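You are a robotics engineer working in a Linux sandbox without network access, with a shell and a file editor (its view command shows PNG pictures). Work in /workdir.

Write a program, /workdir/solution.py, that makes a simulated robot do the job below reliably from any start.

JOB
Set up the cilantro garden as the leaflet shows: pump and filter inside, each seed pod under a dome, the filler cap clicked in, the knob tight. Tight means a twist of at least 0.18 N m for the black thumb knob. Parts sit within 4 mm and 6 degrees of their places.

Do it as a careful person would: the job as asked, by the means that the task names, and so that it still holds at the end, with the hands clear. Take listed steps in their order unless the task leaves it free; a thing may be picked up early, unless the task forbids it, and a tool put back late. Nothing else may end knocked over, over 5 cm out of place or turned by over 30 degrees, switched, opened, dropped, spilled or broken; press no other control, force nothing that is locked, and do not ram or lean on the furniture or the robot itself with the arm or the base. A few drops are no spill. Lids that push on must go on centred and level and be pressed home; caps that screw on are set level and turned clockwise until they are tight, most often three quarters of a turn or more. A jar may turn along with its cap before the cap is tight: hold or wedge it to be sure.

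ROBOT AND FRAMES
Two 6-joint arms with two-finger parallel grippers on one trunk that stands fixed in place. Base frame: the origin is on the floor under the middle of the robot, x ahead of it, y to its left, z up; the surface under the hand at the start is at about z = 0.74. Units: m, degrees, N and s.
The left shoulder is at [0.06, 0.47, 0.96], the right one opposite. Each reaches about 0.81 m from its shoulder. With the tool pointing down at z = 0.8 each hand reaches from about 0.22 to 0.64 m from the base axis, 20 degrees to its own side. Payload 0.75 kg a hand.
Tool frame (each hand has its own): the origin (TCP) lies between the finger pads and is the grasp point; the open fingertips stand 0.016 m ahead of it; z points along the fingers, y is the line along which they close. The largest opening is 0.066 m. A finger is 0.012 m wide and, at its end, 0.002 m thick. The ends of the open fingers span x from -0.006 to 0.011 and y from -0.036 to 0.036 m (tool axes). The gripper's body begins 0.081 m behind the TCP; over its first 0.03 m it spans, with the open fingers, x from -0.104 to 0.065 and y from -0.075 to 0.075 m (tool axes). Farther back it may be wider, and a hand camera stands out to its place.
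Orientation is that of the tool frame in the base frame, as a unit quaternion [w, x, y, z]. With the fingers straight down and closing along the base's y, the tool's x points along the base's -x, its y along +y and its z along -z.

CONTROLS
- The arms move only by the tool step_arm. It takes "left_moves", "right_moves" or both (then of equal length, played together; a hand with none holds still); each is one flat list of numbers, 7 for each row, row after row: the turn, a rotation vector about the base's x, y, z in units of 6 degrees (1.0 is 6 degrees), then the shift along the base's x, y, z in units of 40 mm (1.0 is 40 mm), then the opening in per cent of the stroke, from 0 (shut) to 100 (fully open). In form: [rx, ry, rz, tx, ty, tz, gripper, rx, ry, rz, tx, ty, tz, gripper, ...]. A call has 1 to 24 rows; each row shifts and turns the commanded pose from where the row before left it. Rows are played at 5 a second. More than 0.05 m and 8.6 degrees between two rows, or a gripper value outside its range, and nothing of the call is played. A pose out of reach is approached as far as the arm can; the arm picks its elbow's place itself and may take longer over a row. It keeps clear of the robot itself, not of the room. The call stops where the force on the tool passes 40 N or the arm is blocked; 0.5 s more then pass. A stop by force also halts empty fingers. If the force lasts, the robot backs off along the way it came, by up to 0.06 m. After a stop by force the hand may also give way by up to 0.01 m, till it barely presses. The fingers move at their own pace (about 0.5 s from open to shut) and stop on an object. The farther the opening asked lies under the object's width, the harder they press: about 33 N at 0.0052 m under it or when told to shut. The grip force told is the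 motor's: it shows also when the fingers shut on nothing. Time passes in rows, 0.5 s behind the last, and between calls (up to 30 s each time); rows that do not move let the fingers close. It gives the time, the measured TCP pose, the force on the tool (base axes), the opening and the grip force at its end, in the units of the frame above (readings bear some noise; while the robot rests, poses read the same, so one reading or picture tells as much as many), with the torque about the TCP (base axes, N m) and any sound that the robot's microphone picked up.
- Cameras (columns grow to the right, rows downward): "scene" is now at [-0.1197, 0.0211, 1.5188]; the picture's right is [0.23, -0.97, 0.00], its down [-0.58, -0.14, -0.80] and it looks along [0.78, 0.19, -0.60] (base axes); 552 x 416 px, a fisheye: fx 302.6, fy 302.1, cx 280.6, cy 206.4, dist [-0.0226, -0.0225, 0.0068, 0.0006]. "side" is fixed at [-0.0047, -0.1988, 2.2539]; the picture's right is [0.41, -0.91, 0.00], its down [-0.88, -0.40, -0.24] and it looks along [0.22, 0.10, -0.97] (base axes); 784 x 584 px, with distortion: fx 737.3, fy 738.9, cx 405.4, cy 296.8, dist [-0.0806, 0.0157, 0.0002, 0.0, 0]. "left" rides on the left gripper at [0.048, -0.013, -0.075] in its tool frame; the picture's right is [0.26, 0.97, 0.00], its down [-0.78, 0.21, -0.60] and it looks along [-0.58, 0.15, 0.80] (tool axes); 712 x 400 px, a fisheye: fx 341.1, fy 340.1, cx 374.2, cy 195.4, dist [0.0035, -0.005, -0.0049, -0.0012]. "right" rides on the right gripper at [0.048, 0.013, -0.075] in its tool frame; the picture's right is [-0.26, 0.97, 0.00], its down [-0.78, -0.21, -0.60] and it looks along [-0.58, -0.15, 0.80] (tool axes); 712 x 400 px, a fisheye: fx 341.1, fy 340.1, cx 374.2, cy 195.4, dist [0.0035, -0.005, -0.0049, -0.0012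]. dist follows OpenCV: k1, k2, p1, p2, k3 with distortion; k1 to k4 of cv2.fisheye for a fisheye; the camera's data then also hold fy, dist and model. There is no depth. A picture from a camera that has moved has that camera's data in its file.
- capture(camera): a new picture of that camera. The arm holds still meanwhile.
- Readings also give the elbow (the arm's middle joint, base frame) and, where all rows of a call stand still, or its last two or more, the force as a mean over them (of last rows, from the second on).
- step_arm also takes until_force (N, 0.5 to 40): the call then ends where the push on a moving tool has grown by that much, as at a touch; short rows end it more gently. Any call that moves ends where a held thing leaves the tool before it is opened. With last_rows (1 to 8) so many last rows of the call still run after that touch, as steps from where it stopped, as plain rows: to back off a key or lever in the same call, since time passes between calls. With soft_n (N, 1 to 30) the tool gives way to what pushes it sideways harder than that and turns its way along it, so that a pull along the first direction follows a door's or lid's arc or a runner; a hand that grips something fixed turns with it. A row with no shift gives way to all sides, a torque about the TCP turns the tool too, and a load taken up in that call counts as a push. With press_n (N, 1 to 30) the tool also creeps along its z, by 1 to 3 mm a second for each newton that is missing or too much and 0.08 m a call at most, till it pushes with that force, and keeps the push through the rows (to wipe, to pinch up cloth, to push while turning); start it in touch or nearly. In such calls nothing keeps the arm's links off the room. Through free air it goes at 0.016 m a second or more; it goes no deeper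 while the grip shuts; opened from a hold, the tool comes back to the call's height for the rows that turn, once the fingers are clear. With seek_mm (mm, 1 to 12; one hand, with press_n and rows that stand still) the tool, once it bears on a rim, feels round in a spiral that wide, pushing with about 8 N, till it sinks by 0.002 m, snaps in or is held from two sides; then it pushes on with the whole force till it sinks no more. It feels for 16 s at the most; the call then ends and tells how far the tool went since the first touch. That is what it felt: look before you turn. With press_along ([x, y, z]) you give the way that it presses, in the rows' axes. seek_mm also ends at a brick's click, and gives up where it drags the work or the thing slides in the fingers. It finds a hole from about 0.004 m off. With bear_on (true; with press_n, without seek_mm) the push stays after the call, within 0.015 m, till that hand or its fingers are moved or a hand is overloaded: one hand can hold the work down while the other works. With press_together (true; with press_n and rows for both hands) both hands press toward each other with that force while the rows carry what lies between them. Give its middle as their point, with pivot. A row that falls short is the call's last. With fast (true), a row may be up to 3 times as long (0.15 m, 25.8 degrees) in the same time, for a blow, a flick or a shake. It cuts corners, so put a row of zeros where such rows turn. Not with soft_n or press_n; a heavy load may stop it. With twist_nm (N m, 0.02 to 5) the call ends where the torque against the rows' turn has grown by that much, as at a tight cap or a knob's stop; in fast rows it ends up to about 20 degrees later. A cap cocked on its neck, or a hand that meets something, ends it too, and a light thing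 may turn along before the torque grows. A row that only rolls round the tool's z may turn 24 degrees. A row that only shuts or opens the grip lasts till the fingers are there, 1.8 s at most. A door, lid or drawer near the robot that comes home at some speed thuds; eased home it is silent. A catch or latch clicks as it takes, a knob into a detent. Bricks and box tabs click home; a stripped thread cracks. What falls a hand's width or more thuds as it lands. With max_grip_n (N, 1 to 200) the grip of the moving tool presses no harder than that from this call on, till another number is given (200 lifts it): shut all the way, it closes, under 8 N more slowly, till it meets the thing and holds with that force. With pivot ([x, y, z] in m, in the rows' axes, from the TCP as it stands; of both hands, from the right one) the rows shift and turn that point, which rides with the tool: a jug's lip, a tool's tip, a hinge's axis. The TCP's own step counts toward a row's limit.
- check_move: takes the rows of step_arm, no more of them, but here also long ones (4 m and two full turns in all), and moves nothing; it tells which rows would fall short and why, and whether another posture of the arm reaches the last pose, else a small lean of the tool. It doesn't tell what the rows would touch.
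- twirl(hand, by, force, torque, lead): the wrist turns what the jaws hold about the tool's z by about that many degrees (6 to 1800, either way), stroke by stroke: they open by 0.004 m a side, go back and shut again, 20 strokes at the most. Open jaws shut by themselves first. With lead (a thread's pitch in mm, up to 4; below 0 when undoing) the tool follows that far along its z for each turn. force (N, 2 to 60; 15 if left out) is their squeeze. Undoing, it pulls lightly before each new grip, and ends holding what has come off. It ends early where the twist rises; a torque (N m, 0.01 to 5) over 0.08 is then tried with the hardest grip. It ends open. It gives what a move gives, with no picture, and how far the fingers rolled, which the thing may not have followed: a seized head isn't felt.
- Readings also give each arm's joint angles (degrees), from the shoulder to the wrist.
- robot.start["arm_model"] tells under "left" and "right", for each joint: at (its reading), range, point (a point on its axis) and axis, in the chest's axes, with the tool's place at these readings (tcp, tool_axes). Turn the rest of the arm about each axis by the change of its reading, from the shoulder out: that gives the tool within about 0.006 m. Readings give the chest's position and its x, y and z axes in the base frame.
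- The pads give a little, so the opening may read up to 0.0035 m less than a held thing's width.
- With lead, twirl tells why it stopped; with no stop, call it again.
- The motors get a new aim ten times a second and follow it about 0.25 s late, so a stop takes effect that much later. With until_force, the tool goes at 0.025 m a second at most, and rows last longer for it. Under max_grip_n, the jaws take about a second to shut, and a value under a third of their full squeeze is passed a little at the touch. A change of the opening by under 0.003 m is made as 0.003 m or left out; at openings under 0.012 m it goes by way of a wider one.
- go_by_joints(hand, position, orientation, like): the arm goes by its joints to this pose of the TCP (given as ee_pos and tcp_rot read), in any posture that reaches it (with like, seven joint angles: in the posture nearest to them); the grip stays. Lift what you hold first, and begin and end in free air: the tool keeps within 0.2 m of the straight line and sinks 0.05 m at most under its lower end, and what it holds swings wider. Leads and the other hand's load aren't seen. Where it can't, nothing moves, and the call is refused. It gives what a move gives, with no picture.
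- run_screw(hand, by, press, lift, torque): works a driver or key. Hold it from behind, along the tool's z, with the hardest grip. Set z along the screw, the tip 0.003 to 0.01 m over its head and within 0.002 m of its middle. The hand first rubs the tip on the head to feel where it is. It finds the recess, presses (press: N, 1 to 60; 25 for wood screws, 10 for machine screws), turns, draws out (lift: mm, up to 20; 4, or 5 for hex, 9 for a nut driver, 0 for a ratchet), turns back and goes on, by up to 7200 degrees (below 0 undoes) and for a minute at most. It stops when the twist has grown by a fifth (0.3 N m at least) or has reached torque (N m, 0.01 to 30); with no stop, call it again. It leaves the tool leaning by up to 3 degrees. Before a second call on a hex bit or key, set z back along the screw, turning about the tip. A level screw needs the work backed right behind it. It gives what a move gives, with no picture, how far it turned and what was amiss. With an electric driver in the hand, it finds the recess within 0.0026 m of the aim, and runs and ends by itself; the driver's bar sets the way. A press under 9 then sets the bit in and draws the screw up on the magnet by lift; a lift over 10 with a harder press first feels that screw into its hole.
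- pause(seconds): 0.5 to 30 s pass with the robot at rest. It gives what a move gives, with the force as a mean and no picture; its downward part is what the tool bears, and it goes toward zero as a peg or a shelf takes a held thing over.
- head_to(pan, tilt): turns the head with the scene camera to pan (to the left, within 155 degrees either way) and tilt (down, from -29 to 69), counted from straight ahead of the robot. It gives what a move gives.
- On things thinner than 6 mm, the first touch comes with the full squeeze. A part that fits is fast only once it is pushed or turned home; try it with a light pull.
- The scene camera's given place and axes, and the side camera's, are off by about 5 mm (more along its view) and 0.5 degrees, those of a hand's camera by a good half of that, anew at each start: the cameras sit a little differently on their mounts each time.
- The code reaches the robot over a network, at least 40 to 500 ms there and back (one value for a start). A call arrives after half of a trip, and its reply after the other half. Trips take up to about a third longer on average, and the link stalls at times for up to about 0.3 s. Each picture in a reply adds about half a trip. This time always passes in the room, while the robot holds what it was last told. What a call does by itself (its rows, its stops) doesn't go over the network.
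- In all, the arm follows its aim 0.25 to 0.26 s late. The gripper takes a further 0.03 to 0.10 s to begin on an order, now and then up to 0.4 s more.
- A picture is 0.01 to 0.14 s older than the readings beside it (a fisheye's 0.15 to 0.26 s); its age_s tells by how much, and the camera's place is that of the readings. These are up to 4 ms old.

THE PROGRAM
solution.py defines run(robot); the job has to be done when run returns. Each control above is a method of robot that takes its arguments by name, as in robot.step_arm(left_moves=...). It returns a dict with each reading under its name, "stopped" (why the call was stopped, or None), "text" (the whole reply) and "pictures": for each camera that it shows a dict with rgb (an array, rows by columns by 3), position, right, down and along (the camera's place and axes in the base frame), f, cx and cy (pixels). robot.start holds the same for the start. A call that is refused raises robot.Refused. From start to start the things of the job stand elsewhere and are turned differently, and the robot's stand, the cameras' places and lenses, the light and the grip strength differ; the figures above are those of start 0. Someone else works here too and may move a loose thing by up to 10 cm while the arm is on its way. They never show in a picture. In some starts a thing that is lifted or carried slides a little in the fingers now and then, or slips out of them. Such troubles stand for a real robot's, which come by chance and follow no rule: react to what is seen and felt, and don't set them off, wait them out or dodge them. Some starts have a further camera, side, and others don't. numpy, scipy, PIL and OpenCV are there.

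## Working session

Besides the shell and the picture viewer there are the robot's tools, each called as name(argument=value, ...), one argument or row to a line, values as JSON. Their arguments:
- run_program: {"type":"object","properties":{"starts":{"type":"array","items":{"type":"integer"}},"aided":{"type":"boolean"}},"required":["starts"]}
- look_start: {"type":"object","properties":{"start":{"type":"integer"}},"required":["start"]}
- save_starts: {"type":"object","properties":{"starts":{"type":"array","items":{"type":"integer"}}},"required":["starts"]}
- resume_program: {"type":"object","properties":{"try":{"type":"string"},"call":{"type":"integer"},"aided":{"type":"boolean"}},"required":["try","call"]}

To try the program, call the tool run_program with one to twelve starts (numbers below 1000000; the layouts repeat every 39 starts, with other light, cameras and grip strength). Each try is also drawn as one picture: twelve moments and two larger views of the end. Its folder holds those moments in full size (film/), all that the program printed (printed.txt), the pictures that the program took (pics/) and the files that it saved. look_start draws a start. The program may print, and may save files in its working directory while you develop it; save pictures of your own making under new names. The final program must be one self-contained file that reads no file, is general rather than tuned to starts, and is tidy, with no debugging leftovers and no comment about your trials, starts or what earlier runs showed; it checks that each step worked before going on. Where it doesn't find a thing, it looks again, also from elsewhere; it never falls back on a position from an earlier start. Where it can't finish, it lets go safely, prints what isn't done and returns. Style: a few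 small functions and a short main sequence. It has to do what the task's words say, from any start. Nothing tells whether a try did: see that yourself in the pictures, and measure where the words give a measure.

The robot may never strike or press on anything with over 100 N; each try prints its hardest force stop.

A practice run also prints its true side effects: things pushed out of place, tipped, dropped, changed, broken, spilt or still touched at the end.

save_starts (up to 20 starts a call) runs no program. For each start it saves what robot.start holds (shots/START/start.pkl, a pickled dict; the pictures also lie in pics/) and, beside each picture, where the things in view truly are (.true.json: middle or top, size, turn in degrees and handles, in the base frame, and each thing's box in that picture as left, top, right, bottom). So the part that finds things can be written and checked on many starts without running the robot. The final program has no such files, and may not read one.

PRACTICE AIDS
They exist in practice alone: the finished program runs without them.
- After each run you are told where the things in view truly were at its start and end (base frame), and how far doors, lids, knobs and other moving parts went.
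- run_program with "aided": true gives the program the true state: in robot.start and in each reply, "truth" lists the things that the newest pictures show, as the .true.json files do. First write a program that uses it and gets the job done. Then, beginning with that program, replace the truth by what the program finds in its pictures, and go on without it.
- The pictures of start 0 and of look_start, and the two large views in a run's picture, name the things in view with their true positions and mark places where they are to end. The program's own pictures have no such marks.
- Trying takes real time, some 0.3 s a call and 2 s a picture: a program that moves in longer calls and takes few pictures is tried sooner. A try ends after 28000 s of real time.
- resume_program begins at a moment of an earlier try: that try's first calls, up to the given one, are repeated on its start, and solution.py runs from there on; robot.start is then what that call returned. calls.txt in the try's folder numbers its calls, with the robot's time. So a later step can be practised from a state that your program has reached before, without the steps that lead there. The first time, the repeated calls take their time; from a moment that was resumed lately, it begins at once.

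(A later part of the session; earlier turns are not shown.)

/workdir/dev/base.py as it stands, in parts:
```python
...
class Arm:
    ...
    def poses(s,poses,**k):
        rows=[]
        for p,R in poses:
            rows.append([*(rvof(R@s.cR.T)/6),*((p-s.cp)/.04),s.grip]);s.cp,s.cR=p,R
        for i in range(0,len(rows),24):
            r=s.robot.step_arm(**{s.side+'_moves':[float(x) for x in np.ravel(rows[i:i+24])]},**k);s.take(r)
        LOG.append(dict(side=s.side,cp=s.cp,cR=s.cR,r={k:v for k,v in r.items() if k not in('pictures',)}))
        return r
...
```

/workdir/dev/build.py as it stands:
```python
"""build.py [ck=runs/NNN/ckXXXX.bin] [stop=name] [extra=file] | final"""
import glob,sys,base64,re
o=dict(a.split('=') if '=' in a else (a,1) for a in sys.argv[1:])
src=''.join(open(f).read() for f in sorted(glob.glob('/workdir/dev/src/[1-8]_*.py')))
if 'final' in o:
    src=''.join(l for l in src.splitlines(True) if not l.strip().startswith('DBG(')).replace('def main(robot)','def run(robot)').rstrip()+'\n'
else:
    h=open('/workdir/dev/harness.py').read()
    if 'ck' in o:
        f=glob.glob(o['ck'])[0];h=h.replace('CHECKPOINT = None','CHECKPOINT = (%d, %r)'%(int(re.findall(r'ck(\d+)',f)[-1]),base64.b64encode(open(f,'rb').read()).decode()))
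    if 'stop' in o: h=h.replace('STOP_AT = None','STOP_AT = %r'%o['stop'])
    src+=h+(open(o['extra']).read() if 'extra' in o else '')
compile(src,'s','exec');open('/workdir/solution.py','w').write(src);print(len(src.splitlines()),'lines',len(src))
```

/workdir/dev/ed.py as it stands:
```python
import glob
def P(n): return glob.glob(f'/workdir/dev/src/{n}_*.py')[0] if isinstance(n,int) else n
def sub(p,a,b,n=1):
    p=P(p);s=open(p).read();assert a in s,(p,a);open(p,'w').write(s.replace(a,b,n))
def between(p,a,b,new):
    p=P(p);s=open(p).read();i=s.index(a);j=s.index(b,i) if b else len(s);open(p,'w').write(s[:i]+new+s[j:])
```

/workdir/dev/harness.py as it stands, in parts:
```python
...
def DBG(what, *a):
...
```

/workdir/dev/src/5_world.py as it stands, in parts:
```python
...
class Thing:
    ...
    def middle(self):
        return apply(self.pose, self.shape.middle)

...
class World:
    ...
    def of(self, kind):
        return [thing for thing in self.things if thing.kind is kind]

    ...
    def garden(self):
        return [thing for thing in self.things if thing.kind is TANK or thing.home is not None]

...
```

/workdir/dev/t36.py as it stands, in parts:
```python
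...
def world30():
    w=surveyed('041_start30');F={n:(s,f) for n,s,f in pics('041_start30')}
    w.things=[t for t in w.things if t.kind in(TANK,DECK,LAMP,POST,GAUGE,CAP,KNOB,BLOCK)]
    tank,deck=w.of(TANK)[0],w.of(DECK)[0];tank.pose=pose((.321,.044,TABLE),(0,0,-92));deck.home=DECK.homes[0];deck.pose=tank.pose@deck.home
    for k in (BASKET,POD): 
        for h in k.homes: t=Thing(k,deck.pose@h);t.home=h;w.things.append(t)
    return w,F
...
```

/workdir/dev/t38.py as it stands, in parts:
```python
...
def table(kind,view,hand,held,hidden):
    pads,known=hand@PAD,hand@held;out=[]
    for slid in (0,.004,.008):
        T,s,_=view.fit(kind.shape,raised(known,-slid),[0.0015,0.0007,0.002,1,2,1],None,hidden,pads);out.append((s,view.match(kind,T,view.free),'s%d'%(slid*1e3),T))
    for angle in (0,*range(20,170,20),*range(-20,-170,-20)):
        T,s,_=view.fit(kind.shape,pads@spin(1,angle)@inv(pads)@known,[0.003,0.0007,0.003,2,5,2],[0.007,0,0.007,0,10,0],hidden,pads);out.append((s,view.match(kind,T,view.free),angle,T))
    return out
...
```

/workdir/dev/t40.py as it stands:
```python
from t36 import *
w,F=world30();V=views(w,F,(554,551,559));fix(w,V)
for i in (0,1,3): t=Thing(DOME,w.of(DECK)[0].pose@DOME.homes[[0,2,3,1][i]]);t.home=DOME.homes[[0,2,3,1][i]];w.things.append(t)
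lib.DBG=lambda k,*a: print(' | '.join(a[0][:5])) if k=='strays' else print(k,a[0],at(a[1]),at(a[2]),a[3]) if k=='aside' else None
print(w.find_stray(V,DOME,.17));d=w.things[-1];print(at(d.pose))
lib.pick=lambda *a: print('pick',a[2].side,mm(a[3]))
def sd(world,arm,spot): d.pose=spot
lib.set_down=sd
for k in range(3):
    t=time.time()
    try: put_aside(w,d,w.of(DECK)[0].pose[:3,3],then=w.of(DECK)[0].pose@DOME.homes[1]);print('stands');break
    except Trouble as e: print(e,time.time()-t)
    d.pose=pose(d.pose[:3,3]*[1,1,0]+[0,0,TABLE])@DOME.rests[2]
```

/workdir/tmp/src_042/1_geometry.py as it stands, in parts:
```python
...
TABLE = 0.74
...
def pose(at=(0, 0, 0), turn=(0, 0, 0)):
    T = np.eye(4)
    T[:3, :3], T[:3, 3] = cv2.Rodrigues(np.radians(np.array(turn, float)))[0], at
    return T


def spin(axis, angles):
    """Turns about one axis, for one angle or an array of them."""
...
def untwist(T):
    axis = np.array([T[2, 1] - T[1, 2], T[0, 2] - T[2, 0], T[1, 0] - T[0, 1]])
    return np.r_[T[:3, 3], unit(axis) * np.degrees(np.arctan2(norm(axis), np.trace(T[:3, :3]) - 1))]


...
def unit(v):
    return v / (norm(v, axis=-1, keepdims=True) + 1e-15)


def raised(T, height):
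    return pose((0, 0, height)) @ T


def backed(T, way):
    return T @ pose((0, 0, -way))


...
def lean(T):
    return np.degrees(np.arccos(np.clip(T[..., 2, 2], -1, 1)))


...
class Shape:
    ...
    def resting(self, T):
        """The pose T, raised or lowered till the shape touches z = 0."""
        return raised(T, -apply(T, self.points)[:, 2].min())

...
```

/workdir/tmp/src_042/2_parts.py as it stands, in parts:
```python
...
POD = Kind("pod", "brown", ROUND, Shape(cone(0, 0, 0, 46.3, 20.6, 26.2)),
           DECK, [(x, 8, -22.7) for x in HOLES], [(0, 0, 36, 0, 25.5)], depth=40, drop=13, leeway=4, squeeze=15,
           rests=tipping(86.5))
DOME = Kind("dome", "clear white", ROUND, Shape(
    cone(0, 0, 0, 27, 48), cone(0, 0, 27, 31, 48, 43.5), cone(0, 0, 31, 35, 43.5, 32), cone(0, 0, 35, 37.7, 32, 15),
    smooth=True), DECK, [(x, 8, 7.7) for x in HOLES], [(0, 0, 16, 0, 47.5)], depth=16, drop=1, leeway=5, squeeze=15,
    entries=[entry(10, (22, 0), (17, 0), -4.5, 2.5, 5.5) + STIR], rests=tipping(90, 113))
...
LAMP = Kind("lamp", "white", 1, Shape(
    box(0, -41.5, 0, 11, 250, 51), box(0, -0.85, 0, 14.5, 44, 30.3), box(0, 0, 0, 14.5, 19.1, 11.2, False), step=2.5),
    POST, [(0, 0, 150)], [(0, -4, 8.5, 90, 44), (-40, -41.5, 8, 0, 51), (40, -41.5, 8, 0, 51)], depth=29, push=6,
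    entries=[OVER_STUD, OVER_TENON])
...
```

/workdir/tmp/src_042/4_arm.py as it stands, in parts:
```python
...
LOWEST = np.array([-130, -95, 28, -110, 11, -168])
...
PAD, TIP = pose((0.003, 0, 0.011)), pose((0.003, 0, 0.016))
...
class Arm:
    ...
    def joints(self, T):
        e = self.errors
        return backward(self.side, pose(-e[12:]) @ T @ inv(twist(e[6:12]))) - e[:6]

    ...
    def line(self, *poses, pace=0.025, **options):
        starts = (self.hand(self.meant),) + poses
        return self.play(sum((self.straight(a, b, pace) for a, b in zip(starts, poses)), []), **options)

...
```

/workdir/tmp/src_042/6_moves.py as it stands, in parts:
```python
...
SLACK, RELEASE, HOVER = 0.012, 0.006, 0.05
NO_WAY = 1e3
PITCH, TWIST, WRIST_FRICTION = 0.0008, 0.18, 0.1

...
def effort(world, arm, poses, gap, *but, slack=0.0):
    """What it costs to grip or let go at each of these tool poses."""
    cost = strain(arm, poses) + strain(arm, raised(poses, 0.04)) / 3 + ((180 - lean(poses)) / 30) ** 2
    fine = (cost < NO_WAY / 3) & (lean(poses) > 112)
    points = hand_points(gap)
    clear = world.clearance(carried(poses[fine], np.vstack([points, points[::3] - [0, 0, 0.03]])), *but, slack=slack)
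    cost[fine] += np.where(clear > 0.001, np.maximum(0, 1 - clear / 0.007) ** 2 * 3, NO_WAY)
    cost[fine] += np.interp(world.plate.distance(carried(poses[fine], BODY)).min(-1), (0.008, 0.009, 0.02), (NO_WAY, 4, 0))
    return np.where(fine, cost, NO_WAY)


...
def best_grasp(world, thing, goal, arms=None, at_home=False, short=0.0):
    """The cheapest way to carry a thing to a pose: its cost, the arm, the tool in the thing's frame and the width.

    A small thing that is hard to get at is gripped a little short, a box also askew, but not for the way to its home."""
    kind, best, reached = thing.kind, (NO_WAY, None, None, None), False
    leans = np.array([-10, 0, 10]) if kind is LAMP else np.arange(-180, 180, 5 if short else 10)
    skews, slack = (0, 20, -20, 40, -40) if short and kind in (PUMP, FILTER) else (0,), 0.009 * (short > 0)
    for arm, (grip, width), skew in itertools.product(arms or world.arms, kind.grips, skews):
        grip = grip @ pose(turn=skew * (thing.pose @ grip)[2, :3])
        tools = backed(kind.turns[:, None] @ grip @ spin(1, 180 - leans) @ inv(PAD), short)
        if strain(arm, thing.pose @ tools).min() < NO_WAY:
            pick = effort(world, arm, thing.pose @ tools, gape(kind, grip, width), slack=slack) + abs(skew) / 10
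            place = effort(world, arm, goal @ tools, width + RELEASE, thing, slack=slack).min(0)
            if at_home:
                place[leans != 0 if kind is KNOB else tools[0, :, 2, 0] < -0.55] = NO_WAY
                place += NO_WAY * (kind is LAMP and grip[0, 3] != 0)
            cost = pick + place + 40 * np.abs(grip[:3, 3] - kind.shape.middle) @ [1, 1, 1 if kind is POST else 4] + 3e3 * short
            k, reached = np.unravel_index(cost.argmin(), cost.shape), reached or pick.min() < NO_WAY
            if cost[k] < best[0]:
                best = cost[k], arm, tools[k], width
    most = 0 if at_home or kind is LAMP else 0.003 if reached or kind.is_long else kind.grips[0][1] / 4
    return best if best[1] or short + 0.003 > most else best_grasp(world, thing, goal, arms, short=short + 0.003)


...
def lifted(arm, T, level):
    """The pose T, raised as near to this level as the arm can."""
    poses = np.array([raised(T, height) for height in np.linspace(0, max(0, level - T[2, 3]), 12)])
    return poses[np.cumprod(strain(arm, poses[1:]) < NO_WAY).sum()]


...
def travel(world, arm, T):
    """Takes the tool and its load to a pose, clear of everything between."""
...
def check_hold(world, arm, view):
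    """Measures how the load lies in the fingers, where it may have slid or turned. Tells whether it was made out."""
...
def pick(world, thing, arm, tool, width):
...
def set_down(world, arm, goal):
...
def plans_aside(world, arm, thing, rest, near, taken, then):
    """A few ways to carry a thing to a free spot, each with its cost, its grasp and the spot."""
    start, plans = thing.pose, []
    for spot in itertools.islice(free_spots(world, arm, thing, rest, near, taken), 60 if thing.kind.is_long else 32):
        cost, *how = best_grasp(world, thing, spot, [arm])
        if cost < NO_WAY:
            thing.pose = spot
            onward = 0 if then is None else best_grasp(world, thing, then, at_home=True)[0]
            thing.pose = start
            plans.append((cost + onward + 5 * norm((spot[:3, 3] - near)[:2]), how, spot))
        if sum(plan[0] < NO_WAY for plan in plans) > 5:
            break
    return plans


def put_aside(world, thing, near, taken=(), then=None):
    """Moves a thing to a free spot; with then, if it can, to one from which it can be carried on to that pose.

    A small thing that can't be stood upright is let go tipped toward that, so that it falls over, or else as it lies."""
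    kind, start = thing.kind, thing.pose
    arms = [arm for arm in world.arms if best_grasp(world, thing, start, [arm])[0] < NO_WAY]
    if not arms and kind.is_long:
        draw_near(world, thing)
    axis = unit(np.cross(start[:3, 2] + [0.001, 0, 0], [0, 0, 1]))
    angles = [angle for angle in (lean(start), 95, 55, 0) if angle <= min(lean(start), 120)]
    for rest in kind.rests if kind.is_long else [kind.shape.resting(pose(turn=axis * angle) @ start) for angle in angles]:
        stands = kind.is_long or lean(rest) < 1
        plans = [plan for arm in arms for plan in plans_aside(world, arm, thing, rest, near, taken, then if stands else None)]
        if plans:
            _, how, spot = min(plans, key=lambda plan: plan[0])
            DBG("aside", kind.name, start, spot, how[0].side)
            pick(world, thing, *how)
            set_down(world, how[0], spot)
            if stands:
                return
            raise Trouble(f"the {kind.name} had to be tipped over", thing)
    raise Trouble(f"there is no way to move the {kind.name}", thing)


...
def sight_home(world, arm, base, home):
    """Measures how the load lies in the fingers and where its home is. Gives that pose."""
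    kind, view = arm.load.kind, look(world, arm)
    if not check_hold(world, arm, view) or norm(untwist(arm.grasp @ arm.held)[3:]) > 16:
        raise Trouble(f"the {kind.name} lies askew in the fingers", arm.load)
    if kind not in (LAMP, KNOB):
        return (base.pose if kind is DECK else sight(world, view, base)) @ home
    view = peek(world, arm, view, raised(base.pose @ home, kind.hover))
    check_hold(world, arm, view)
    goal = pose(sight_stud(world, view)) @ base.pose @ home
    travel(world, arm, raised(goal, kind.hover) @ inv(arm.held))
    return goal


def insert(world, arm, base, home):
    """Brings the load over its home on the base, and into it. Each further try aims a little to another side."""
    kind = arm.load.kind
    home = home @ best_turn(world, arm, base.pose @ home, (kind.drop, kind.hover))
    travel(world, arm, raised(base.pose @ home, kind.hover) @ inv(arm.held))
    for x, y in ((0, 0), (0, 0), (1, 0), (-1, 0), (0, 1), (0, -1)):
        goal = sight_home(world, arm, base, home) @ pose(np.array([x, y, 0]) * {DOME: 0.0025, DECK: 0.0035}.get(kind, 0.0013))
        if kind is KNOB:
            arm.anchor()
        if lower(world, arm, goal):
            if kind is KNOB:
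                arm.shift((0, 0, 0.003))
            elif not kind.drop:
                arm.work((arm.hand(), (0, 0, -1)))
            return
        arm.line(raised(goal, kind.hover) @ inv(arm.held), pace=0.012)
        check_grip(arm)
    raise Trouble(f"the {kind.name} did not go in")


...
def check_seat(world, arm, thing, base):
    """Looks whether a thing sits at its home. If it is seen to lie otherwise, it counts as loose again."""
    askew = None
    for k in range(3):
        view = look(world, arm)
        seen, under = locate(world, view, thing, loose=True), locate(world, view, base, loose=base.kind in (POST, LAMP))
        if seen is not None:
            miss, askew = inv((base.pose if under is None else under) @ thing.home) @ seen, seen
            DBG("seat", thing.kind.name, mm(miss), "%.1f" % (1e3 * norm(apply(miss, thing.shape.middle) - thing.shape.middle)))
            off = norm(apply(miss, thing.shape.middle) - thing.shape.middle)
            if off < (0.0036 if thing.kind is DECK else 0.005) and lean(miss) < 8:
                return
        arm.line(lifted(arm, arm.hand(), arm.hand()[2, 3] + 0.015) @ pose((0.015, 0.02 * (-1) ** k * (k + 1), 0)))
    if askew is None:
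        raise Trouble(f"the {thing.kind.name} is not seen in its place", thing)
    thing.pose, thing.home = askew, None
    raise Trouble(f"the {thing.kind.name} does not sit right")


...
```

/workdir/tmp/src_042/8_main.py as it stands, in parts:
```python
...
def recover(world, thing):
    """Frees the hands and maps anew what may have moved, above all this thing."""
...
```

```bash
cd /workdir/dev; . ~/.env; python - <<'E'
from ed import *
sub(2,"depth=40, drop=13, leeway=4","depth=40, drop=21, leeway=4")
sub(6,"(lean(poses) > 112)","(lean(poses) > np.where(poses[..., 2, 3] > TABLE + 0.06, 80, STEEPEST))")
sub(6,"NO_WAY = 1e3\n","NO_WAY, STEEPEST = 1e3, 112\n")
sub(6,"""                place += NO_WAY * (kind is LAMP and grip[0, 3] != 0)
""","""                place += NO_WAY * ((kind is LAMP and grip[0, 3] != 0) | (lean(goal @ tools[0]) <= STEEPEST))
""")
sub(6,"""    for rest in kind.rests if kind.is_long else [kind.shape.resting(pose(turn=axis * angle) @ start) for angle in angles]:
""","""    rests = [kind.shape.resting(pose(turn=axis * angle) @ start) for angle in angles]
    if kind is DOME and lean(start) > 120:
        rests.insert(0, raised(kind.shape.resting(pose(turn=axis * (lean(start) - 33)) @ start), 0.035))
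    for rest in kind.rests if kind.is_long else rests:
""")
sub(6,"""or else as it lies.\"\"\"
""","""or else as it lies.
    A dome that is upside down needs a level hand for that, so it is let go a little above the table.\"\"\"
""")
sub(6,"""    if not check_hold(world, arm, view) or norm(untwist(arm.grasp @ arm.held)[3:]) > 16:
""","""    seen, elbow = check_hold(world, arm, view), arm.joints(base.pose @ raised(home, kind.drop) @ inv(arm.held))[2]
    if not seen or norm(untwist(arm.grasp @ arm.held)[3:]) > 16 or elbow < LOWEST[2] - 10:
""")
between(6,"    travel(world, arm, raised(base.pose @ home, kind.hover) @ inv(arm.held))\n    for x, y","        goal = sight_home(",'''    goal = base.pose @ home

    def over(more):
        tool = raised(goal, kind.hover) @ inv(arm.held)
        return lifted(arm, tool, tool[2, 3] + more)
    travel(world, arm, over(0.02))
    for x, y in ((0, 0), (0, 0), (1, 0), (-1, 0), (0, 1), (0, -1)):
        arm.line(over(0))
''')
sub(6,"        arm.line(raised(goal, kind.hover) @ inv(arm.held), pace=0.012)\n","        arm.line(over(0.012), pace=0.012)\n")
E
sed -n '/^def insert/,/^def regrip/p' src/6_moves.py; cat x_dome.py; grep -n "effort(" src/7_tank.py; sed -i 's/rests\[2\]$/rests[3]/; s/range(3)/range(2)/' t40.py; OMP_NUM_THREADS=1 python t40.py; tail -50 harness.py
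```

```text
def insert(world, arm, base, home):
    """Brings the load over its home on the base, and into it. Each further try aims a little to another side."""
    kind = arm.load.kind
    home = home @ best_turn(world, arm, base.pose @ home, (kind.drop, kind.hover))
    goal = base.pose @ home

    def over(more):
        tool = raised(goal, kind.hover) @ inv(arm.held)
        return lifted(arm, tool, tool[2, 3] + more)
    travel(world, arm, over(0.02))
    for x, y in ((0, 0), (0, 0), (1, 0), (-1, 0), (0, 1), (0, -1)):
        arm.line(over(0))
        goal = sight_home(world, arm, base, home) @ pose(np.array([x, y, 0]) * {DOME: 0.0025, DECK: 0.0035}.get(kind, 0.0013))
        if kind is KNOB:
            arm.anchor()
        if lower(world, arm, goal):
            if kind is KNOB:
                arm.shift((0, 0, 0.003))
            elif not kind.drop:
                arm.work((arm.hand(), (0, 0, -1)))
            return
        arm.line(over(0.012), pace=0.012)
        check_grip(arm)
    raise Trouble(f"the {kind.name} did not go in")


def regrip(arm, height):

def insert(world, arm, base, home):
    kind = arm.load.kind
    home = home @ best_turn(world, arm, base.pose @ home, (kind.drop, kind.depth + ABOVE))
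    travel(world, arm, raised(base.pose @ home, kind.depth + ABOVE) @ inv(arm.held))
    for squeeze, tilt, aside, firm in ((15, 9, 2, 1.2), (15, 14, 4, 3), (6, 9, 2, 1.2), (6, 14, 4, 3)):
        arm.spread(0, max_grip_n=squeeze); arm.shift((0, 0, 0), 5)
        kind.entries = [entry(10, (22, 0), (tilt, 0), -aside, firm)]; res = []
        for x, y in ((0, 0), (0, 2.5), (0, -2.5), (2.5, 0), (-2.5, 0)):
            seen = sight_home(world, arm, base, home); goal = pose((x / 1000, y / 1000, 0)) @ seen
            ok = lower(world, arm, goal)
            res.append('%d(%.1f %.1f %.1f g%.1f)' % (ok, *((arm.hand() @ arm.held - seen)[:3, 3] * 1e3), arm.gap * 1e3))
            arm.line(raised(arm.hand(), 0.015), raised(seen, kind.depth + ABOVE) @ inv(arm.held), pace=0.012)
            check_grip(arm)
        print('RESULT', squeeze, tilt, aside, firm, *res)
    raise Done()
104:    costs = np.array([effort(world, arm, path, 0.024, tank, *blockers).sum(0)
tank <321 46 740 y-93 l0> 0.6045078936945328
12.3 <409 88 778 y0 l180> | 6.7 <402 75 773 y152 l113> | 6.7 <411 90 740 y0 l0> | 6.5 <409 74 773 y180 l113> | 6.4 <401 100 764 y36 l90>
True
<409 88 778 y0 l180>
aside dome <409 88 778 y0 l180> <464 164 764 y90 l85> left
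pick left (8.1 -4.7 9.5 | -51.7 13.9 142.1)
the dome had to be tipped over 31.744699716567993
aside dome <464 164 778 y0 l180> <464 164 764 y90 l85> left
pick left (-0.0 -6.5 6.6 | -39.0 -39.0 -83.7)
the dome had to be tipped over 29.728053092956543
def diff(A, B): return '[%.1f %.1f %.1f | %.1f %.1f %.1f]' % (*(A - B)[:3, 3] * 1e3, *untwist(A @ inv(B))[3:])
def at(T): return '<%.0f %.0f %.0f y%.0f l%.0f>' % (*T[:3, 3] * 1e3, heading(T), lean(T))
SHOTS = []
def keep(view, tag, items):
    lens = {k: v for k, v in view.lens.items() if k != 'rgb'}
    if not hasattr(view, 'file'):
        view.file = 'v%04d.jpg' % SPY.n; cv2.imwrite(view.file, view.rgb[..., ::-1], [1, 97, cv2.IMWRITE_JPEG_SAMPLING_FACTOR, cv2.IMWRITE_JPEG_SAMPLING_FACTOR_444])
    rig = view.shot.rig
    SHOTS.append(dict(n=SPY.n, file=view.file, lens=lens, pose=view.pose.copy(), tag=tag, items=[(t.kind.name, T.copy()) for t, T in items],
        free=np.packbits(view.free), things=[(t.kind.name, t.pose.copy()) for t in WORLD.things], truth=SPY.truth,
        arm=dict(side=rig.side, q=rig.q, gap=rig.gap, mount=rig.mount, errors=rig.errors, held=rig.held, load=rig.load and rig.load.kind.name) if hasattr(rig, 'side') else None))
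def DBG(what, *a):
    global WORLD
    t0 = time.process_time()
    def say(*x): print('%4d %5.0f %-7s' % (SPY.n, SPY.clock, what), *x)
    if what == 'world': WORLD = a[0]
    elif what == 'step':
        say('=====', a[1], 'cpu %.0f' % time.process_time()); open('ck%04d.bin' % SPY.n, 'wb').write(dumps(a[0]))
        if a[1] == 'surveyed':
            print('    ', ' '.join(t.kind.name + at(t.pose) for t in a[0].things))
            for arm in a[0].arms: print('    ', (arm.errors * ([1] * 6 + [1e3] * 3 + [1] * 3 + [1e3] * 3)).round(1))
        if a[1] == STOP_AT: raise Done()
    elif what == 'found':
        if SPY.n > 50 or a[1] < 0.25: say(a[0].kind.name, at(a[0].pose), '%.2f' % a[1])
    elif what == 'route':
        if a[1] or a[2] < 0.008 or a[0] > 0.2 or a[3]: say('rise %.2f bow %.2f clear %.3f beyond %.0f' % a)
    elif what == 'map': say(len(a[0].things), 'things')
    elif what == 'view': keep(a[0], 'view', [])
    elif what == 'locate': say(a[1].kind.name, 'share %.2f' % a[3], diff(a[2], a[1].pose)); keep(a[0], 'loc %s %.2f' % (a[1].kind.name, a[3]), [(a[1], a[2])])
    elif what == 'hold': say(a[1].kind.name, 'share %.2f' % a[3], diff(a[2], a[4])); keep(a[0], 'hold %s %.2f' % (a[1].kind.name, a[3]), [(a[1], a[2])])
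    elif what == 'grip': say(a[1].kind.name, a[0].side, 'gap %.1f' % (a[0].gap * 1e3), 'grip', a[0].reply[a[0].side + '_grip_force'], diff(a[0].hand(), a[2]))
    elif what in ('over', 'in'): say(a[0].load.kind.name, 'to home', mm(inv(a[1]) @ a[0].hand() @ a[0].held), 'to aim', mm(inv(a[2] @ a[0].held) @ a[0].hand() @ a[0].held), 'gap %.1f' % (a[0].gap * 1e3), 'F', a[0].force, a[0].reply['stopped'] or '')
    elif what == 'plan': say(a[0].kind.name, at(a[0].pose), 'cost %.1f' % a[1][0], a[1][1] and (a[1][1].side, at(a[0].pose @ a[1][2]), a[1][3]))
    elif what == 'pull': say(diff(a[0].hand(), a[1]), 'gap %.1f' % (a[0].gap * 1e3), 'F', a[0].force, a[0].reply['stopped'] or '')
    elif what == 'pulls': say(a[0], at(a[1][0]), at(a[1][8]), at(a[1][-1]), [t.kind.name for t in a[2]], a[3][0].side)
    else: say(*(at(x) if isinstance(x, np.ndarray) and x.shape == (4, 4) else x for x in a))
def run(robot):
    global SPY, CALLS, WORLD
    f = open('log.txt', 'w', buffering=1); CALLS = open('spy.txt', 'w', buffering=1); t0 = time.time(); SPY = Spy(robot)
    with contextlib.redirect_stdout(f):
        try:
            if CHECKPOINT:
                SPY.n, WORLD = CHECKPOINT[0], loads(base64.b64decode(CHECKPOINT[1])); WORLD.tight = False; assemble(WORLD); withdraw(WORLD)
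            else: main(SPY)
            DBG('view', WORLD.picture())
        except Done: pass
        except Exception: print(traceback.format_exc())
        print('END call %d clock %.0f real time %.0f cpu %.0f' % (SPY.n, SPY.clock, time.time() - t0, time.process_time()))
        print('TRUTH', [(t['name'][-6:], t['centre'], t.get('yaw')) for t in SPY.truth or []])
    f.close(); CALLS.close(); pickle.dump(SHOTS, open('shots.pkl', 'wb'))
```

```bash
cd /workdir/dev; . ~/.env; cat > t47.py <<'E'
from t36 import *
w,F=world30();w.things=w.garden()
d=Thing(DOME,pose((.45,-.25,TABLE))@DOME.rests[3]);w.things.append(d);a=w.arms[1]
grip,width=DOME.grips[0];leans=np.arange(-180,180,5)
for short in (0,.003):
  tools=backed(DOME.turns[:,None]@grip@spin(1,180-leans)@inv(PAD),short)
  for xy in ((.45,-.25),(.3,-.4),(.55,-.1)):
    d.pose=pose((*xy,TABLE))@DOME.rests[3]
    e=effort(w,a,d.pose@tools,.06,d);print(short,xy,'pick',[(int(l),int((c<NO_WAY).sum())) for l,c in zip(leans,e.T) if c.min()<NO_WAY and abs(l)<150])
tools=DOME.turns[:,None]@grip@spin(1,180-leans)@inv(PAD)
for xy in ((.45,-.25),(.35,-.3),(.55,-.3)):
 for h in (.02,.035,.05):
  ok=[]
  for yaw in range(0,360,45):
    T=pose((*xy,TABLE+h),(0,0,yaw))@DOME.shape.resting(pose(turn=(35,0,0)))
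    e=effort(w,a,T@tools,.054,d).min(0);ok+=[int(l) for l in leans[e<NO_WAY]]
  print(xy,h,min(ok),max(ok),[ok.count(x) for x in (-135,-130,-125,-120,120,125,130,135)])
E
OMP_NUM_THREADS=1 python t47.py
```

```text
0 (0.45, -0.25) pick [(-145, 18), (-140, 18), (-135, 16), (-130, 14), (-125, 11), (-120, 11), (135, 13), (140, 18), (145, 20)]
0 (0.3, -0.4) pick [(-145, 8), (-140, 5), (-135, 3), (-130, 3), (-125, 2), (135, 10), (140, 10), (145, 11)]
0 (0.55, -0.1) pick [(-145, 10), (-140, 8), (-135, 8), (-130, 8), (-125, 6), (-120, 4), (135, 5), (140, 5), (145, 10)]
0.003 (0.45, -0.25) pick [(-145, 18), (-140, 18), (-135, 16), (-130, 14), (-125, 11), (-120, 10), (135, 13), (140, 18), (145, 20)]
0.003 (0.3, -0.4) pick [(-145, 8), (-140, 5), (-135, 3), (-130, 3), (-125, 3), (135, 10), (140, 10), (145, 11)]
0.003 (0.55, -0.1) pick [(-145, 10), (-140, 8), (-135, 8), (-130, 8), (-125, 6), (-120, 5), (135, 5), (140, 6), (145, 10)]
(0.45, -0.25) 0.02 -90 100 [0, 0, 0, 0, 0, 0, 0, 0]
(0.45, -0.25) 0.035 -100 120 [0, 0, 0, 0, 2, 0, 0, 0]
(0.45, -0.25) 0.05 -105 130 [0, 0, 0, 0, 3, 2, 2, 0]
(0.35, -0.3) 0.02 -90 100 [0, 0, 0, 0, 0, 0, 0, 0]
(0.35, -0.3) 0.035 -100 120 [0, 0, 0, 0, 2, 0, 0, 0]
(0.35, -0.3) 0.05 -105 130 [0, 0, 0, 0, 2, 2, 1, 0]
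(0.55, -0.3) 0.02 -90 100 [0, 0, 0, 0, 0, 0, 0, 0]
(0.55, -0.3) 0.035 -100 120 [0, 0, 0, 0, 2, 0, 0, 0]
(0.55, -0.3) 0.05 -105 130 [0, 0, 0, 0, 4, 2, 2, 0]
```

```bash
cd /workdir/dev; . ~/.env; python - <<'E'
from ed import *
sub(6,"(lean(start) - 33)) @ start), 0.035))","(lean(start) - 38)) @ start), 0.055))")
sub(6,"TABLE + 0.06, 80, STEEPEST","TABLE + 0.06, 75, STEEPEST")
sub(6,"so it is let go a little above the table","so it is let go some way above the table")
E
OMP_NUM_THREADS=1 python t40.py; cat > x_flip.py <<'E'

_assemble = assemble
def assemble(world):
    d = min(world.of(DOME), key=lambda t: norm(t.middle()[:2] - [.42, -.33])); arm = world.arms[1]
    rest = raised(DOME.shape.resting(pose(turn=(100, 0, 0))), 0.0)
    plans = plans_aside(world, arm, d, rest, np.array([.4, -.3, TABLE]), (), None)
    _, how, spot = min(plans, key=lambda p: p[0]); pick(world, d, *how); set_down(world, arm, spot)
    for k in range(4):
        recover(world, d); d = world.things[-1]; DBG('FLIP', k, d.kind.name, d.pose)
        if lean(d.pose) < 5: break
        try: put_aside(world, d, np.array([.4, -.3, TABLE])); break
        except Trouble as e: print('Trouble', e)
    _assemble(world)
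E
python build.py extra=x_flip.py stop=gauge
```

```text
tank <321 46 740 y-93 l0> 0.6045078936945328
12.3 <409 88 778 y0 l180> | 6.7 <402 75 773 y152 l113> | 6.7 <411 90 740 y0 l0> | 6.5 <409 74 773 y180 l113> | 6.4 <401 100 764 y36 l90>
True
<409 88 778 y0 l180>
aside dome <409 88 778 y0 l180> <464 164 764 y90 l85> left
pick left (8.1 -4.7 9.5 | -51.7 13.9 142.1)
the dome had to be tipped over 39.98970341682434
aside dome <464 164 778 y0 l180> <464 164 764 y90 l85> left
pick left (-0.0 -6.5 6.6 | -39.0 -39.0 -83.7)
the dome had to be tipped over 29.3993821144104
1977 lines 102794
```

```bash
cd /workdir/dev; . ~/.env; cat > t48.py <<'E'
from t36 import *
w,F=world30();w.things=w.garden()
d=Thing(DOME,np.eye(4));w.things.append(d)
for xy in ((.464,.164),(.447,-.087),(.3,-.4)):
  d.pose=start=pose((*xy,TABLE))@DOME.rests[3];axis=unit(np.cross(start[:3,2]+[.001,0,0],[0,0,1]))
  for tilt,h in ((38,.055),(42,.055),(42,.04)):
    rest=raised(DOME.shape.resting(pose(turn=axis*(lean(start)-tilt))@start),h)
    for a in w.arms:
      if best_grasp(w,d,start,[a])[0]<NO_WAY:
        t=time.time();P=plans_aside(w,a,d,rest,np.array([.32,.03,.8]),(),None)
        print(xy,tilt,h,at(rest),a.side,len(P),'%.1fs'%(time.time()-t),[('%.0f'%p[0],at(p[2]),'%.0f'%lean(p[1][1])) for p in P[:2]],flush=True)
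E
OMP_NUM_THREADS=1 python t48.py; grep -n "def resting" -A5 src/1_geometry.py
```

```text
(0.464, 0.164) 38 0.055 <-844 164 70 y180 l38> left 3 17.4s [('27', '<468 196 810 y90 l38>', '45'), ('27', '<460 236 810 y90 l38>', '45')]
(0.464, 0.164) 42 0.055 <-865 164 71 y180 l42> left 6 17.9s [('24', '<464 158 811 y90 l42>', '45'), ('24', '<468 198 811 y90 l42>', '45')]
(0.464, 0.164) 42 0.04 <-865 164 56 y180 l42> left 0 15.2s []
(0.447, -0.087) 38 0.055 <-831 -87 70 y180 l38> left 3 8.9s [('30', '<468 196 810 y90 l38>', '45'), ('29', '<460 236 810 y90 l38>', '45')]
(0.447, -0.087) 38 0.055 <-831 -87 70 y180 l38> right 3 12.9s [('27', '<329 -193 810 y-45 l38>', '45'), ('27', '<373 -193 810 y-45 l38>', '45')]
(0.447, -0.087) 42 0.055 <-853 -87 71 y180 l42> left 6 7.3s [('26', '<464 158 811 y90 l42>', '45'), ('26', '<468 198 811 y90 l42>', '45')]
(0.447, -0.087) 42 0.055 <-853 -87 71 y180 l42> right 6 12.5s [('24', '<448 -142 811 y-90 l42>', '45'), ('25', '<320 -198 811 y-90 l42>', '45')]
(0.447, -0.087) 42 0.04 <-853 -87 56 y180 l42> left 0 10.3s []
(0.447, -0.087) 42 0.04 <-853 -87 56 y180 l42> right 0 16.0s []
(0.3, -0.4) 38 0.055 <-715 -400 70 y180 l38> right 3 14.3s [('27', '<329 -193 810 y-45 l38>', '45'), ('27', '<373 -193 810 y-45 l38>', '45')]
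(0.3, -0.4) 42 0.055 <-743 -400 71 y180 l42> right 6 12.3s [('24', '<448 -142 811 y-90 l42>', '45'), ('25', '<320 -198 811 y-90 l42>', '45')]
(0.3, -0.4) 42 0.04 <-743 -400 56 y180 l42> right 0 13.9s []
118:    def resting(self, T):
119-        """The pose T, raised or lowered till the shape touches z = 0."""
120-        return raised(T, -apply(T, self.points)[:, 2].min())
121-
122-    def blocks(self, points, ways):
123-        steps = np.geomspace(0.0008, min(0.16, 2 * self.radius), 56)[:, None]
```

```bash
cd /workdir/dev; . ~/.env; python - <<'E'
from ed import *
sub(6,"(lean(start) - 38)) @ start), 0.055))","(lean(start) - 40)) @ start), 0.06))")
sub(6,"60 if thing.kind.is_long else 32):","60 if thing.kind.is_long or rest[2, 3] > 0.06 else 32):")
E
python build.py extra=x_flip.py stop=gauge
```

```text
1977 lines 102814
```

run_program(
  starts=[67,70],
)

```text
start 67: the program ran to its end; ended at 1062 s after 626 calls; force stops 0; side effects: none; picture: runs/043_start67/film.png
truly, at the start (base frame, m): garden tank middle [0.56, 0.022, 0.78], turned 156.0 degrees; water pump middle [0.313, 0.182, 0.762], turned 1.0 degrees; blue filter middle [0.587, 0.301, 0.759], turned 92.0 degrees; green deck middle [0.286, -0.02, 0.755], turned -83.0 degrees; net basket middle [0.578, -0.178, 0.762], turned 155.0 degrees; cilantro seed pod middle [0.512, -0.247, 0.764], turned 123.0 degrees; clear dome middle [0.245, -0.448, 0.759], turned -173.0 degrees; net basket middle [0.486, -0.147, 0.762], turned -100.0 degrees; cilantro seed pod middle [0.336, -0.383, 0.764], turned -158.0 degrees; clear dome middle [0.393, -0.495, 0.759], turned -60.0 degrees; net basket middle [0.598, -0.479, 0.762], turned -67.0 degrees; cilantro seed pod middle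 [0.445, -0.347, 0.764], turned -22.0 degrees; clear dome middle [0.498, -0.526, 0.759], turned -78.0 degrees; net basket middle [0.417, -0.215, 0.762], turned -176.0 degrees; cilantro seed pod middle [0.544, -0.353, 0.764], turned 117.0 degrees; clear dome middle [0.348, -0.301, 0.759], turned -43.0 degrees
truly, at the end (base frame, m): garden tank middle [0.295, 0.028, 0.78], turned -94.0 degrees; water pump middle [0.281, 0.042, 0.774], turned -94.0 degrees; blue filter middle [0.279, 0.005, 0.771], turned -94.0 degrees; green deck middle [0.295, 0.028, 0.821], turned -94.0 degrees; net basket middle [0.308, 0.088, 0.802], turned -171.0 degrees; cilantro seed pod middle [0.298, -0.033, 0.808], turned 151.0 degrees; clear dome middle [0.308, 0.087, 0.833], turned 112.0 degrees; net basket middle [0.311, 0.143, 0.802], turned -111.0 degrees; cilantro seed pod middle [0.307, 0.087, 0.808], turned 150.0 degrees; clear dome middle [0.311, 0.144, 0.833], turned 92.0 degrees; net basket middle [0.298, -0.033, 0.802], turned -26.0 degrees; cilantro seed pod middle [0.31, 0.143, 0.808], turned -28.0 degrees; clear dome middle [0.295, -0.088, 0.833], turned -10.0 degrees; net basket middle [0.295, -0.088, 0.802], turned -166.0 degrees; cilantro seed pod middle [0.295, -0.089, 0.808], turned 135.0 degrees; clear dome middle [0.297, -0.032, 0.833], turned -98.0 degrees

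start 70: the program ran to its end; ended at 1002 s after 557 calls; force stops 3, the hardest at 42 N; side effects: none; picture: runs/043_start70/film.png
truly, at the start (base frame, m): garden tank middle [0.545, -0.041, 0.78], turned -75.0 degrees; water pump middle [0.367, 0.175, 0.762], turned -172.0 degrees; blue filter middle [0.432, 0.188, 0.759], turned 6.0 degrees; green deck middle [0.333, -0.086, 0.755], turned -84.0 degrees; net basket middle [0.636, -0.247, 0.762], turned 57.0 degrees; cilantro seed pod middle [0.421, -0.523, 0.764], turned -95.0 degrees; clear dome middle [0.337, -0.394, 0.759], turned 91.0 degrees; net basket middle [0.658, -0.373, 0.762], turned 54.0 degrees; cilantro seed pod middle [0.665, -0.494, 0.764], turned 17.0 degrees; clear dome middle [0.501, -0.601, 0.759], turned -129.0 degrees; net basket middle [0.45, -0.325, 0.762], turned -107.0 degrees; cilantro seed pod middle [0.32, -0.476, 0.764], turned -45.0 degrees; clear dome middle [0.459, -0.413, 0.759], turned -97.0 degrees; net basket middle [0.55, -0.392, 0.762], turned -90.0 degrees; cilantro seed pod middle [0.51, -0.303, 0.764], turned 13.0 degrees; clear dome middle [0.364, -0.312, 0.759], turned -16.0 degrees
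truly, at the end (base frame, m): garden tank middle [0.31, 0.027, 0.78], turned -94.0 degrees; water pump middle [0.296, 0.04, 0.774], turned -94.0 degrees; blue filter middle [0.293, 0.004, 0.771], turned -93.0 degrees; green deck middle [0.309, 0.027, 0.821], turned -94.0 degrees; net basket middle [0.321, 0.086, 0.802], turned 100.0 degrees; cilantro seed pod middle [0.309, -0.09, 0.808], turned -35.0 degrees; clear dome middle [0.321, 0.085, 0.833], turned 10.0 degrees; net basket middle [0.313, -0.034, 0.802], turned 100.0 degrees; cilantro seed pod middle [0.321, 0.087, 0.808], turned 75.0 degrees; clear dome middle [0.31, -0.09, 0.833], turned -69.0 degrees; net basket middle [0.31, -0.09, 0.802], turned -73.0 degrees; cilantro seed pod middle [0.313, -0.035, 0.808], turned 4.0 degrees; clear dome middle [0.327, 0.142, 0.833], turned -106.0 degrees; net basket middle [0.326, 0.142, 0.802], turned 36.0 degrees; cilantro seed pod middle [0.327, 0.142, 0.808], turned -7.0 degrees; clear dome middle [0.314, -0.035, 0.833], turned -174.0 degrees
```

```bash
cd /workdir/runs; for s in 67 70; do echo == $s; grep -E "FLIP|Trouble|aside|error|Error|END" 043_start$s/log.txt | cut -c1-170; grep -E "(over|in|hold|seat) +(pod|dome)" 043_start$s/log.txt | sed 's/to aim.*gap/gap/' | cut -c1-125; done
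```

```text
== 67
  89   159 FLIP    0 dome <343 -278 778 y2 l180>
  89   159 aside   dome <343 -278 778 y2 l180> <375 -327 815 y133 l40> right
Trouble the dome had to be tipped over
 131   258 FLIP    1 dome <347 -336 773 y-20 l113>
 131   258 aside   dome <347 -336 773 y-20 l113> <366 -294 747 y-20 l18> right
Trouble the dome had to be tipped over
 172   356 FLIP    2 dome <368 -292 740 y-7 l0>
 193   392 aside   pump <316 182 740 y0 l0> <400 520 740 y0 l0> left
Trouble: the pod is not where it was
END call 626 clock 1062 real time 2161 cpu 303
  62   110 hold    dome share 0.43 [0.2 -1.4 -0.4 | 0.2 0.3 0.2]
 102   209 hold    dome share 0.71 [-0.5 -0.2 -0.4 | 0.8 0.0 -0.4]
 143   307 hold    dome share 0.57 [0.7 0.3 -2.0 | -0.5 0.1 -0.0]
 431   743 hold    pod share 0.37 [0.1 0.3 -0.0 | 0.3 -0.2 0.0]
 433   746 over    pod to home (-0.5 -0.9 43.1 | -0.2 0.0 0.1) gap 24.2 F [-0.1 -0.2  1.2] 
 434   748 in      pod to home (-3.8 -0.4 18.8 | -0.0 0.5 0.3) gap 24.2 F [0.49 0.56 1.32] 
 439   754 seat    pod (0.1 0.1 0.5 | -1.1 1.6 0.0) 1.1
 474   819 hold    pod share 0.65 [-0.3 -1.0 1.0 | 0.4 -0.2 -0.0]
 477   822 over    pod to home (0.3 -0.1 43.7 | -0.3 -0.2 0.1) gap 24.8 F [-2.1 -6.4 -0.4] 
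 478   825 in      pod to home (-1.6 -2.3 15.6 | -0.3 0.2 0.0) gap 24.8 F [-0.64 -1.37  1.17] 
 483   830 seat    pod (-0.3 -0.5 0.7 | -0.9 0.7 -0.2) 0.7
 496   848 hold    pod share 0.73 [-0.9 -0.3 -0.4 | 0.3 0.2 0.0]
 497   850 over    pod to home (-1.1 0.2 43.4 | -0.2 0.5 0.0) gap 23.9 F [-2.  -3.8  0.2] 
 498   852 in      pod to home (-1.2 -1.0 16.9 | -0.1 -0.2 0.0) gap 23.9 F [ 0.07 -0.05  1.05] 
 503   857 seat    pod (0.1 -0.5 0.1 | -1.3 1.1 -0.0) 0.6
 515   877 hold    pod share 0.74 [0.4 -0.0 -1.2 | 0.4 -0.6 0.0]
 517   880 over    pod to home (0.2 -0.6 43.0 | -0.3 0.1 -0.2) gap 24.4 F [-3.6 -4.7 -0.2] 
 518   883 in      pod to home (0.0 -0.2 18.1 | 0.3 0.2 0.2) gap 24.4 F [-3.31 -3.64  1.3 ] 
 523   888 seat    pod (-1.7 -1.1 -0.2 | -1.2 1.0 -0.1) 1.4
 535   908 hold    dome share 0.52 [0.6 1.7 -4.7 | -0.3 -0.3 -0.0]
 539   913 over    dome to home (-0.1 4.0 19.7 | -16.9 0.0 0.1) gap 45.1 F [ 1.4  1.  -1.1] 
 541   920 in      dome to home (0.3 -1.0 3.0 | 0.2 0.1 -0.3) gap 47.4 F [-1.9 -2.9  0.9] 
 542   922 in      dome to home (1.1 -1.4 1.6 | 0.2 -0.3 -0.3) gap 47.4 F [-0.4   0.41  1.14] 
 547   927 seat    dome (0.2 2.0 0.1 | 0.3 0.9 -0.3) 2.0
 561   951 hold    dome share 0.64 [0.2 0.3 -0.6 | -0.3 0.3 -0.0]
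 564   956 over    dome to home (-5.2 0.5 19.3 | 0.2 -16.9 0.3) gap 45.1 F [-3.3 -6.   0.7] 
 566   963 in      dome to home (-4.2 2.6 3.4 | 0.2 0.1 0.2) gap 47.4 F [-2.1 -6.9  1.5] 
 567   964 in      dome to home (-2.6 0.4 2.7 | -0.4 0.3 0.1) gap 47.4 F [ 0.16 -1.47  4.72] 
 572   970 seat    dome (0.9 -1.2 -0.5 | 0.5 -0.5 0.4) 1.6
 583   989 hold    dome share 0.61 [-0.2 -0.1 -0.6 | -0.7 0.4 0.0]
 587   995 over    dome to home (-0.6 4.5 21.8 | -16.6 -4.7 0.1) gap 45.3 F [-0.6 -1.7  0.5] 
 589  1002 in      dome to home (-0.5 1.5 0.7 | 0.1 0.6 -0.3) gap 48.1 F [ 1.8  1.4 -2.1] 
 590  1004 in      dome to home (0.0 1.2 -2.1 | 0.3 0.2 -0.1) gap 47.8 F [0.72 1.15 6.26] 
 595  1010 seat    dome (0.2 -1.0 1.1 | 2.0 0.0 -0.1) 2.0
 608  1031 hold    dome share 0.59 [-0.5 -0.0 -1.6 | -0.4 -0.2 -0.0]
 611  1035 over    dome to home (-3.2 -3.2 19.5 | 11.8 -12.0 -0.1) gap 45.1 F [-1.9 -4.7 -0.5] 
 613  1042 in      dome to home (-1.7 1.8 7.8 | -0.2 0.3 -0.8) gap 45.1 F [ 1.9  3.7 -0.4] 
 617  1046 hold    dome share 0.60 [0.4 0.5 -3.5 | 0.2 -0.1 0.0]
 618  1048 over    dome to home (-4.5 -3.9 18.3 | 12.4 -12.1 0.5) gap 45.1 F [-1.5  0.5  1. ] 
 620  1056 in      dome to home (0.1 -1.5 3.9 | -0.7 -0.0 -0.4) gap 45.1 F [ 3.   5.5 -0.6] 
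 621  1057 in      dome to home (-0.6 0.0 1.6 | -0.3 0.4 -0.5) gap 45.3 F [0.07 0.99 5.31] 
 626  1062 seat    dome (0.3 1.6 1.2 | -0.5 0.0 0.3) 2.1
== 70
  88   168 FLIP    0 dome <407 -328 773 y-176 l113>
  88   168 aside   dome <407 -328 773 y-176 l113> <463 -232 747 y49 l18> right
Trouble the dome had to be tipped over
 127   270 FLIP    1 dome <463 -234 740 y-2 l0>
 146   310 aside   cap <316 101 740 y0 l0> <376 388 740 y0 l0> left
 167   348 aside   pump <365 176 740 y8 l0> <296 340 740 y8 l0> left
END call 557 clock 1002 real time 2069 cpu 231
  59   114 hold    dome share 0.39 [0.2 -0.2 -0.2 | -0.1 0.2 0.4]
 100   218 hold    dome share 0.54 [-0.1 -0.5 0.1 | 0.8 1.1 -0.0]
 383   714 hold    pod share 0.61 [0.1 0.1 0.5 | -0.1 0.1 -0.0]
 384   716 over    pod to home (-0.7 0.0 43.9 | 0.0 -0.1 0.1) gap 24.6 F [0.9 0.8 0.6] 
 385   719 in      pod to home (-2.6 1.3 17.1 | 0.3 0.6 0.1) gap 24.6 F [-0.35 -0.81  0.83] 
 390   724 seat    pod (0.1 -0.5 -1.3 | -0.2 -0.4 0.0) 1.4
 402   743 hold    pod share 0.77 [0.4 -0.3 1.6 | 0.6 -0.6 -0.0]
 405   747 over    pod to home (-0.4 -0.7 42.8 | -0.3 0.1 -0.1) gap 24.3 F [0.4 0.2 0.1] 
 406   750 in      pod to home (-3.3 -2.5 14.9 | -0.4 0.2 0.3) gap 24.3 F [0.3  0.53 1.49] 
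 410   753 hold    pod share 0.73 [0.0 -0.1 0.2 | 0.4 -0.1 -0.0]
 414   758 over    pod to home (2.5 0.0 47.0 | 0.1 -0.5 0.1) gap 24.3 F [ 2.1  4.9 -0.6] 
 416   762 in      pod to home (-2.8 -2.6 15.2 | -0.5 0.6 -0.4) gap 24.3 F [-0.96 -2.9   1.89] 
 421   768 seat    pod (-0.5 0.0 0.5 | -0.1 0.2 -0.1) 0.7
 432   788 hold    pod share 0.74 [-0.9 0.4 0.4 | 0.7 0.9 0.0]
 433   790 over    pod to home (0.4 0.1 44.7 | 0.5 0.0 -0.3) gap 24.3 F [1.  1.3 1.3] 
 434   792 in      pod to home (-2.1 -1.2 19.4 | -0.3 0.1 0.2) gap 24.3 F [0.09 0.17 1.38] 
 439   798 seat    pod (-0.2 -0.5 -1.3 | -1.3 1.0 -0.1) 1.3
 451   819 hold    pod share 0.74 [0.8 1.1 0.9 | 0.7 -0.4 0.0]
 452   820 over    pod to home (0.8 -1.1 43.7 | -0.2 0.0 -0.1) gap 24.6 F [-1.9 -4.3 -0.3] 
 453   823 in      pod to home (-1.0 1.2 17.4 | 0.1 0.4 0.3) gap 24.6 F [ 0.31 -0.13  0.89] 
 458   829 seat    pod (-1.0 -0.4 0.7 | -1.0 0.1 -0.1) 1.2
 473   854 hold    dome share 0.63 [-3.7 2.5 -1.8 | 3.7 5.3 -0.0]
 474   856 over    dome to home (0.1 -5.4 18.6 | 17.2 -0.3 -0.5) gap 45.1 F [-0.2  0.4  0.7] 
 476   864 in      dome to home (-0.7 -0.4 1.3 | -0.3 0.4 0.6) gap 47.5 F [-1.5 -2.9  3.2] 
 477   866 in      dome to home (-0.0 -1.2 0.2 | -0.5 0.2 0.7) gap 47.5 F [ 0.95 -0.62  5.3 ] 
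 482   872 seat    dome (1.6 0.9 -0.1 | -0.4 0.6 -0.2) 2.1
 495   894 hold    dome share 0.66 [-0.0 0.9 -0.5 | 0.6 0.4 0.0]
 499   900 over    dome to home (-6.0 2.7 20.4 | -4.2 -16.4 0.1) gap 45.6 F [ 2.7  6.3 -1.9] 
 501   907 in      dome to home (-0.5 -1.3 2.2 | -0.1 0.7 -0.6) gap 47.8 F [-0.8 -0.8 -2.1] 
 502   909 in      dome to home (0.3 -1.4 0.1 | 0.1 0.2 -0.5) gap 47.8 F [-0.59 -0.55  4.3 ] 
 507   915 seat    dome (-1.9 3.2 -1.1 | 0.2 0.3 -0.4) 3.7
 519   935 hold    dome share 0.57 [0.7 0.9 -0.1 | -0.3 0.2 -0.0]
 522   940 over    dome to home (5.5 -3.1 19.0 | 8.1 14.7 0.3) gap 45.1 F [ 2.5  3.3 -0.8] 
 524   948 in      dome to home (-0.5 -1.7 4.9 | 0.0 -0.1 0.4) gap 47.5 F [ 2.2  4.5 -1.5] 
 525   950 in      dome to home (-1.6 -1.5 1.3 | 0.1 -0.3 0.4) gap 47.5 F [0.43 0.1  1.17] 
 530   956 seat    dome (0.9 3.0 -4.7 | 0.9 -3.3 0.3) 5.4
 533   959 seat    dome (2.1 0.8 0.2 | 0.9 -1.0 0.0) 1.8
 545   980 hold    dome share 0.70 [0.4 -1.7 -3.0 | -4.2 -1.8 -0.0]
 549   986 over    dome to home (-4.7 -3.8 18.8 | 12.0 -11.9 0.2) gap 45.9 F [ 0.9  2.4 -0.8] 
 551   994 in      dome to home (-1.0 -0.6 3.8 | -0.2 0.3 -0.5) gap 48.1 F [ 2.8  5.3 -1.1] 
 552   996 in      dome to home (0.7 -0.6 -1.3 | -0.0 0.0 -0.6) gap 48.1 F [-1.05 -1.81  0.51] 
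 557  1002 seat    dome (1.5 0.2 0.5 | -0.3 0.3 0.1) 1.7
```

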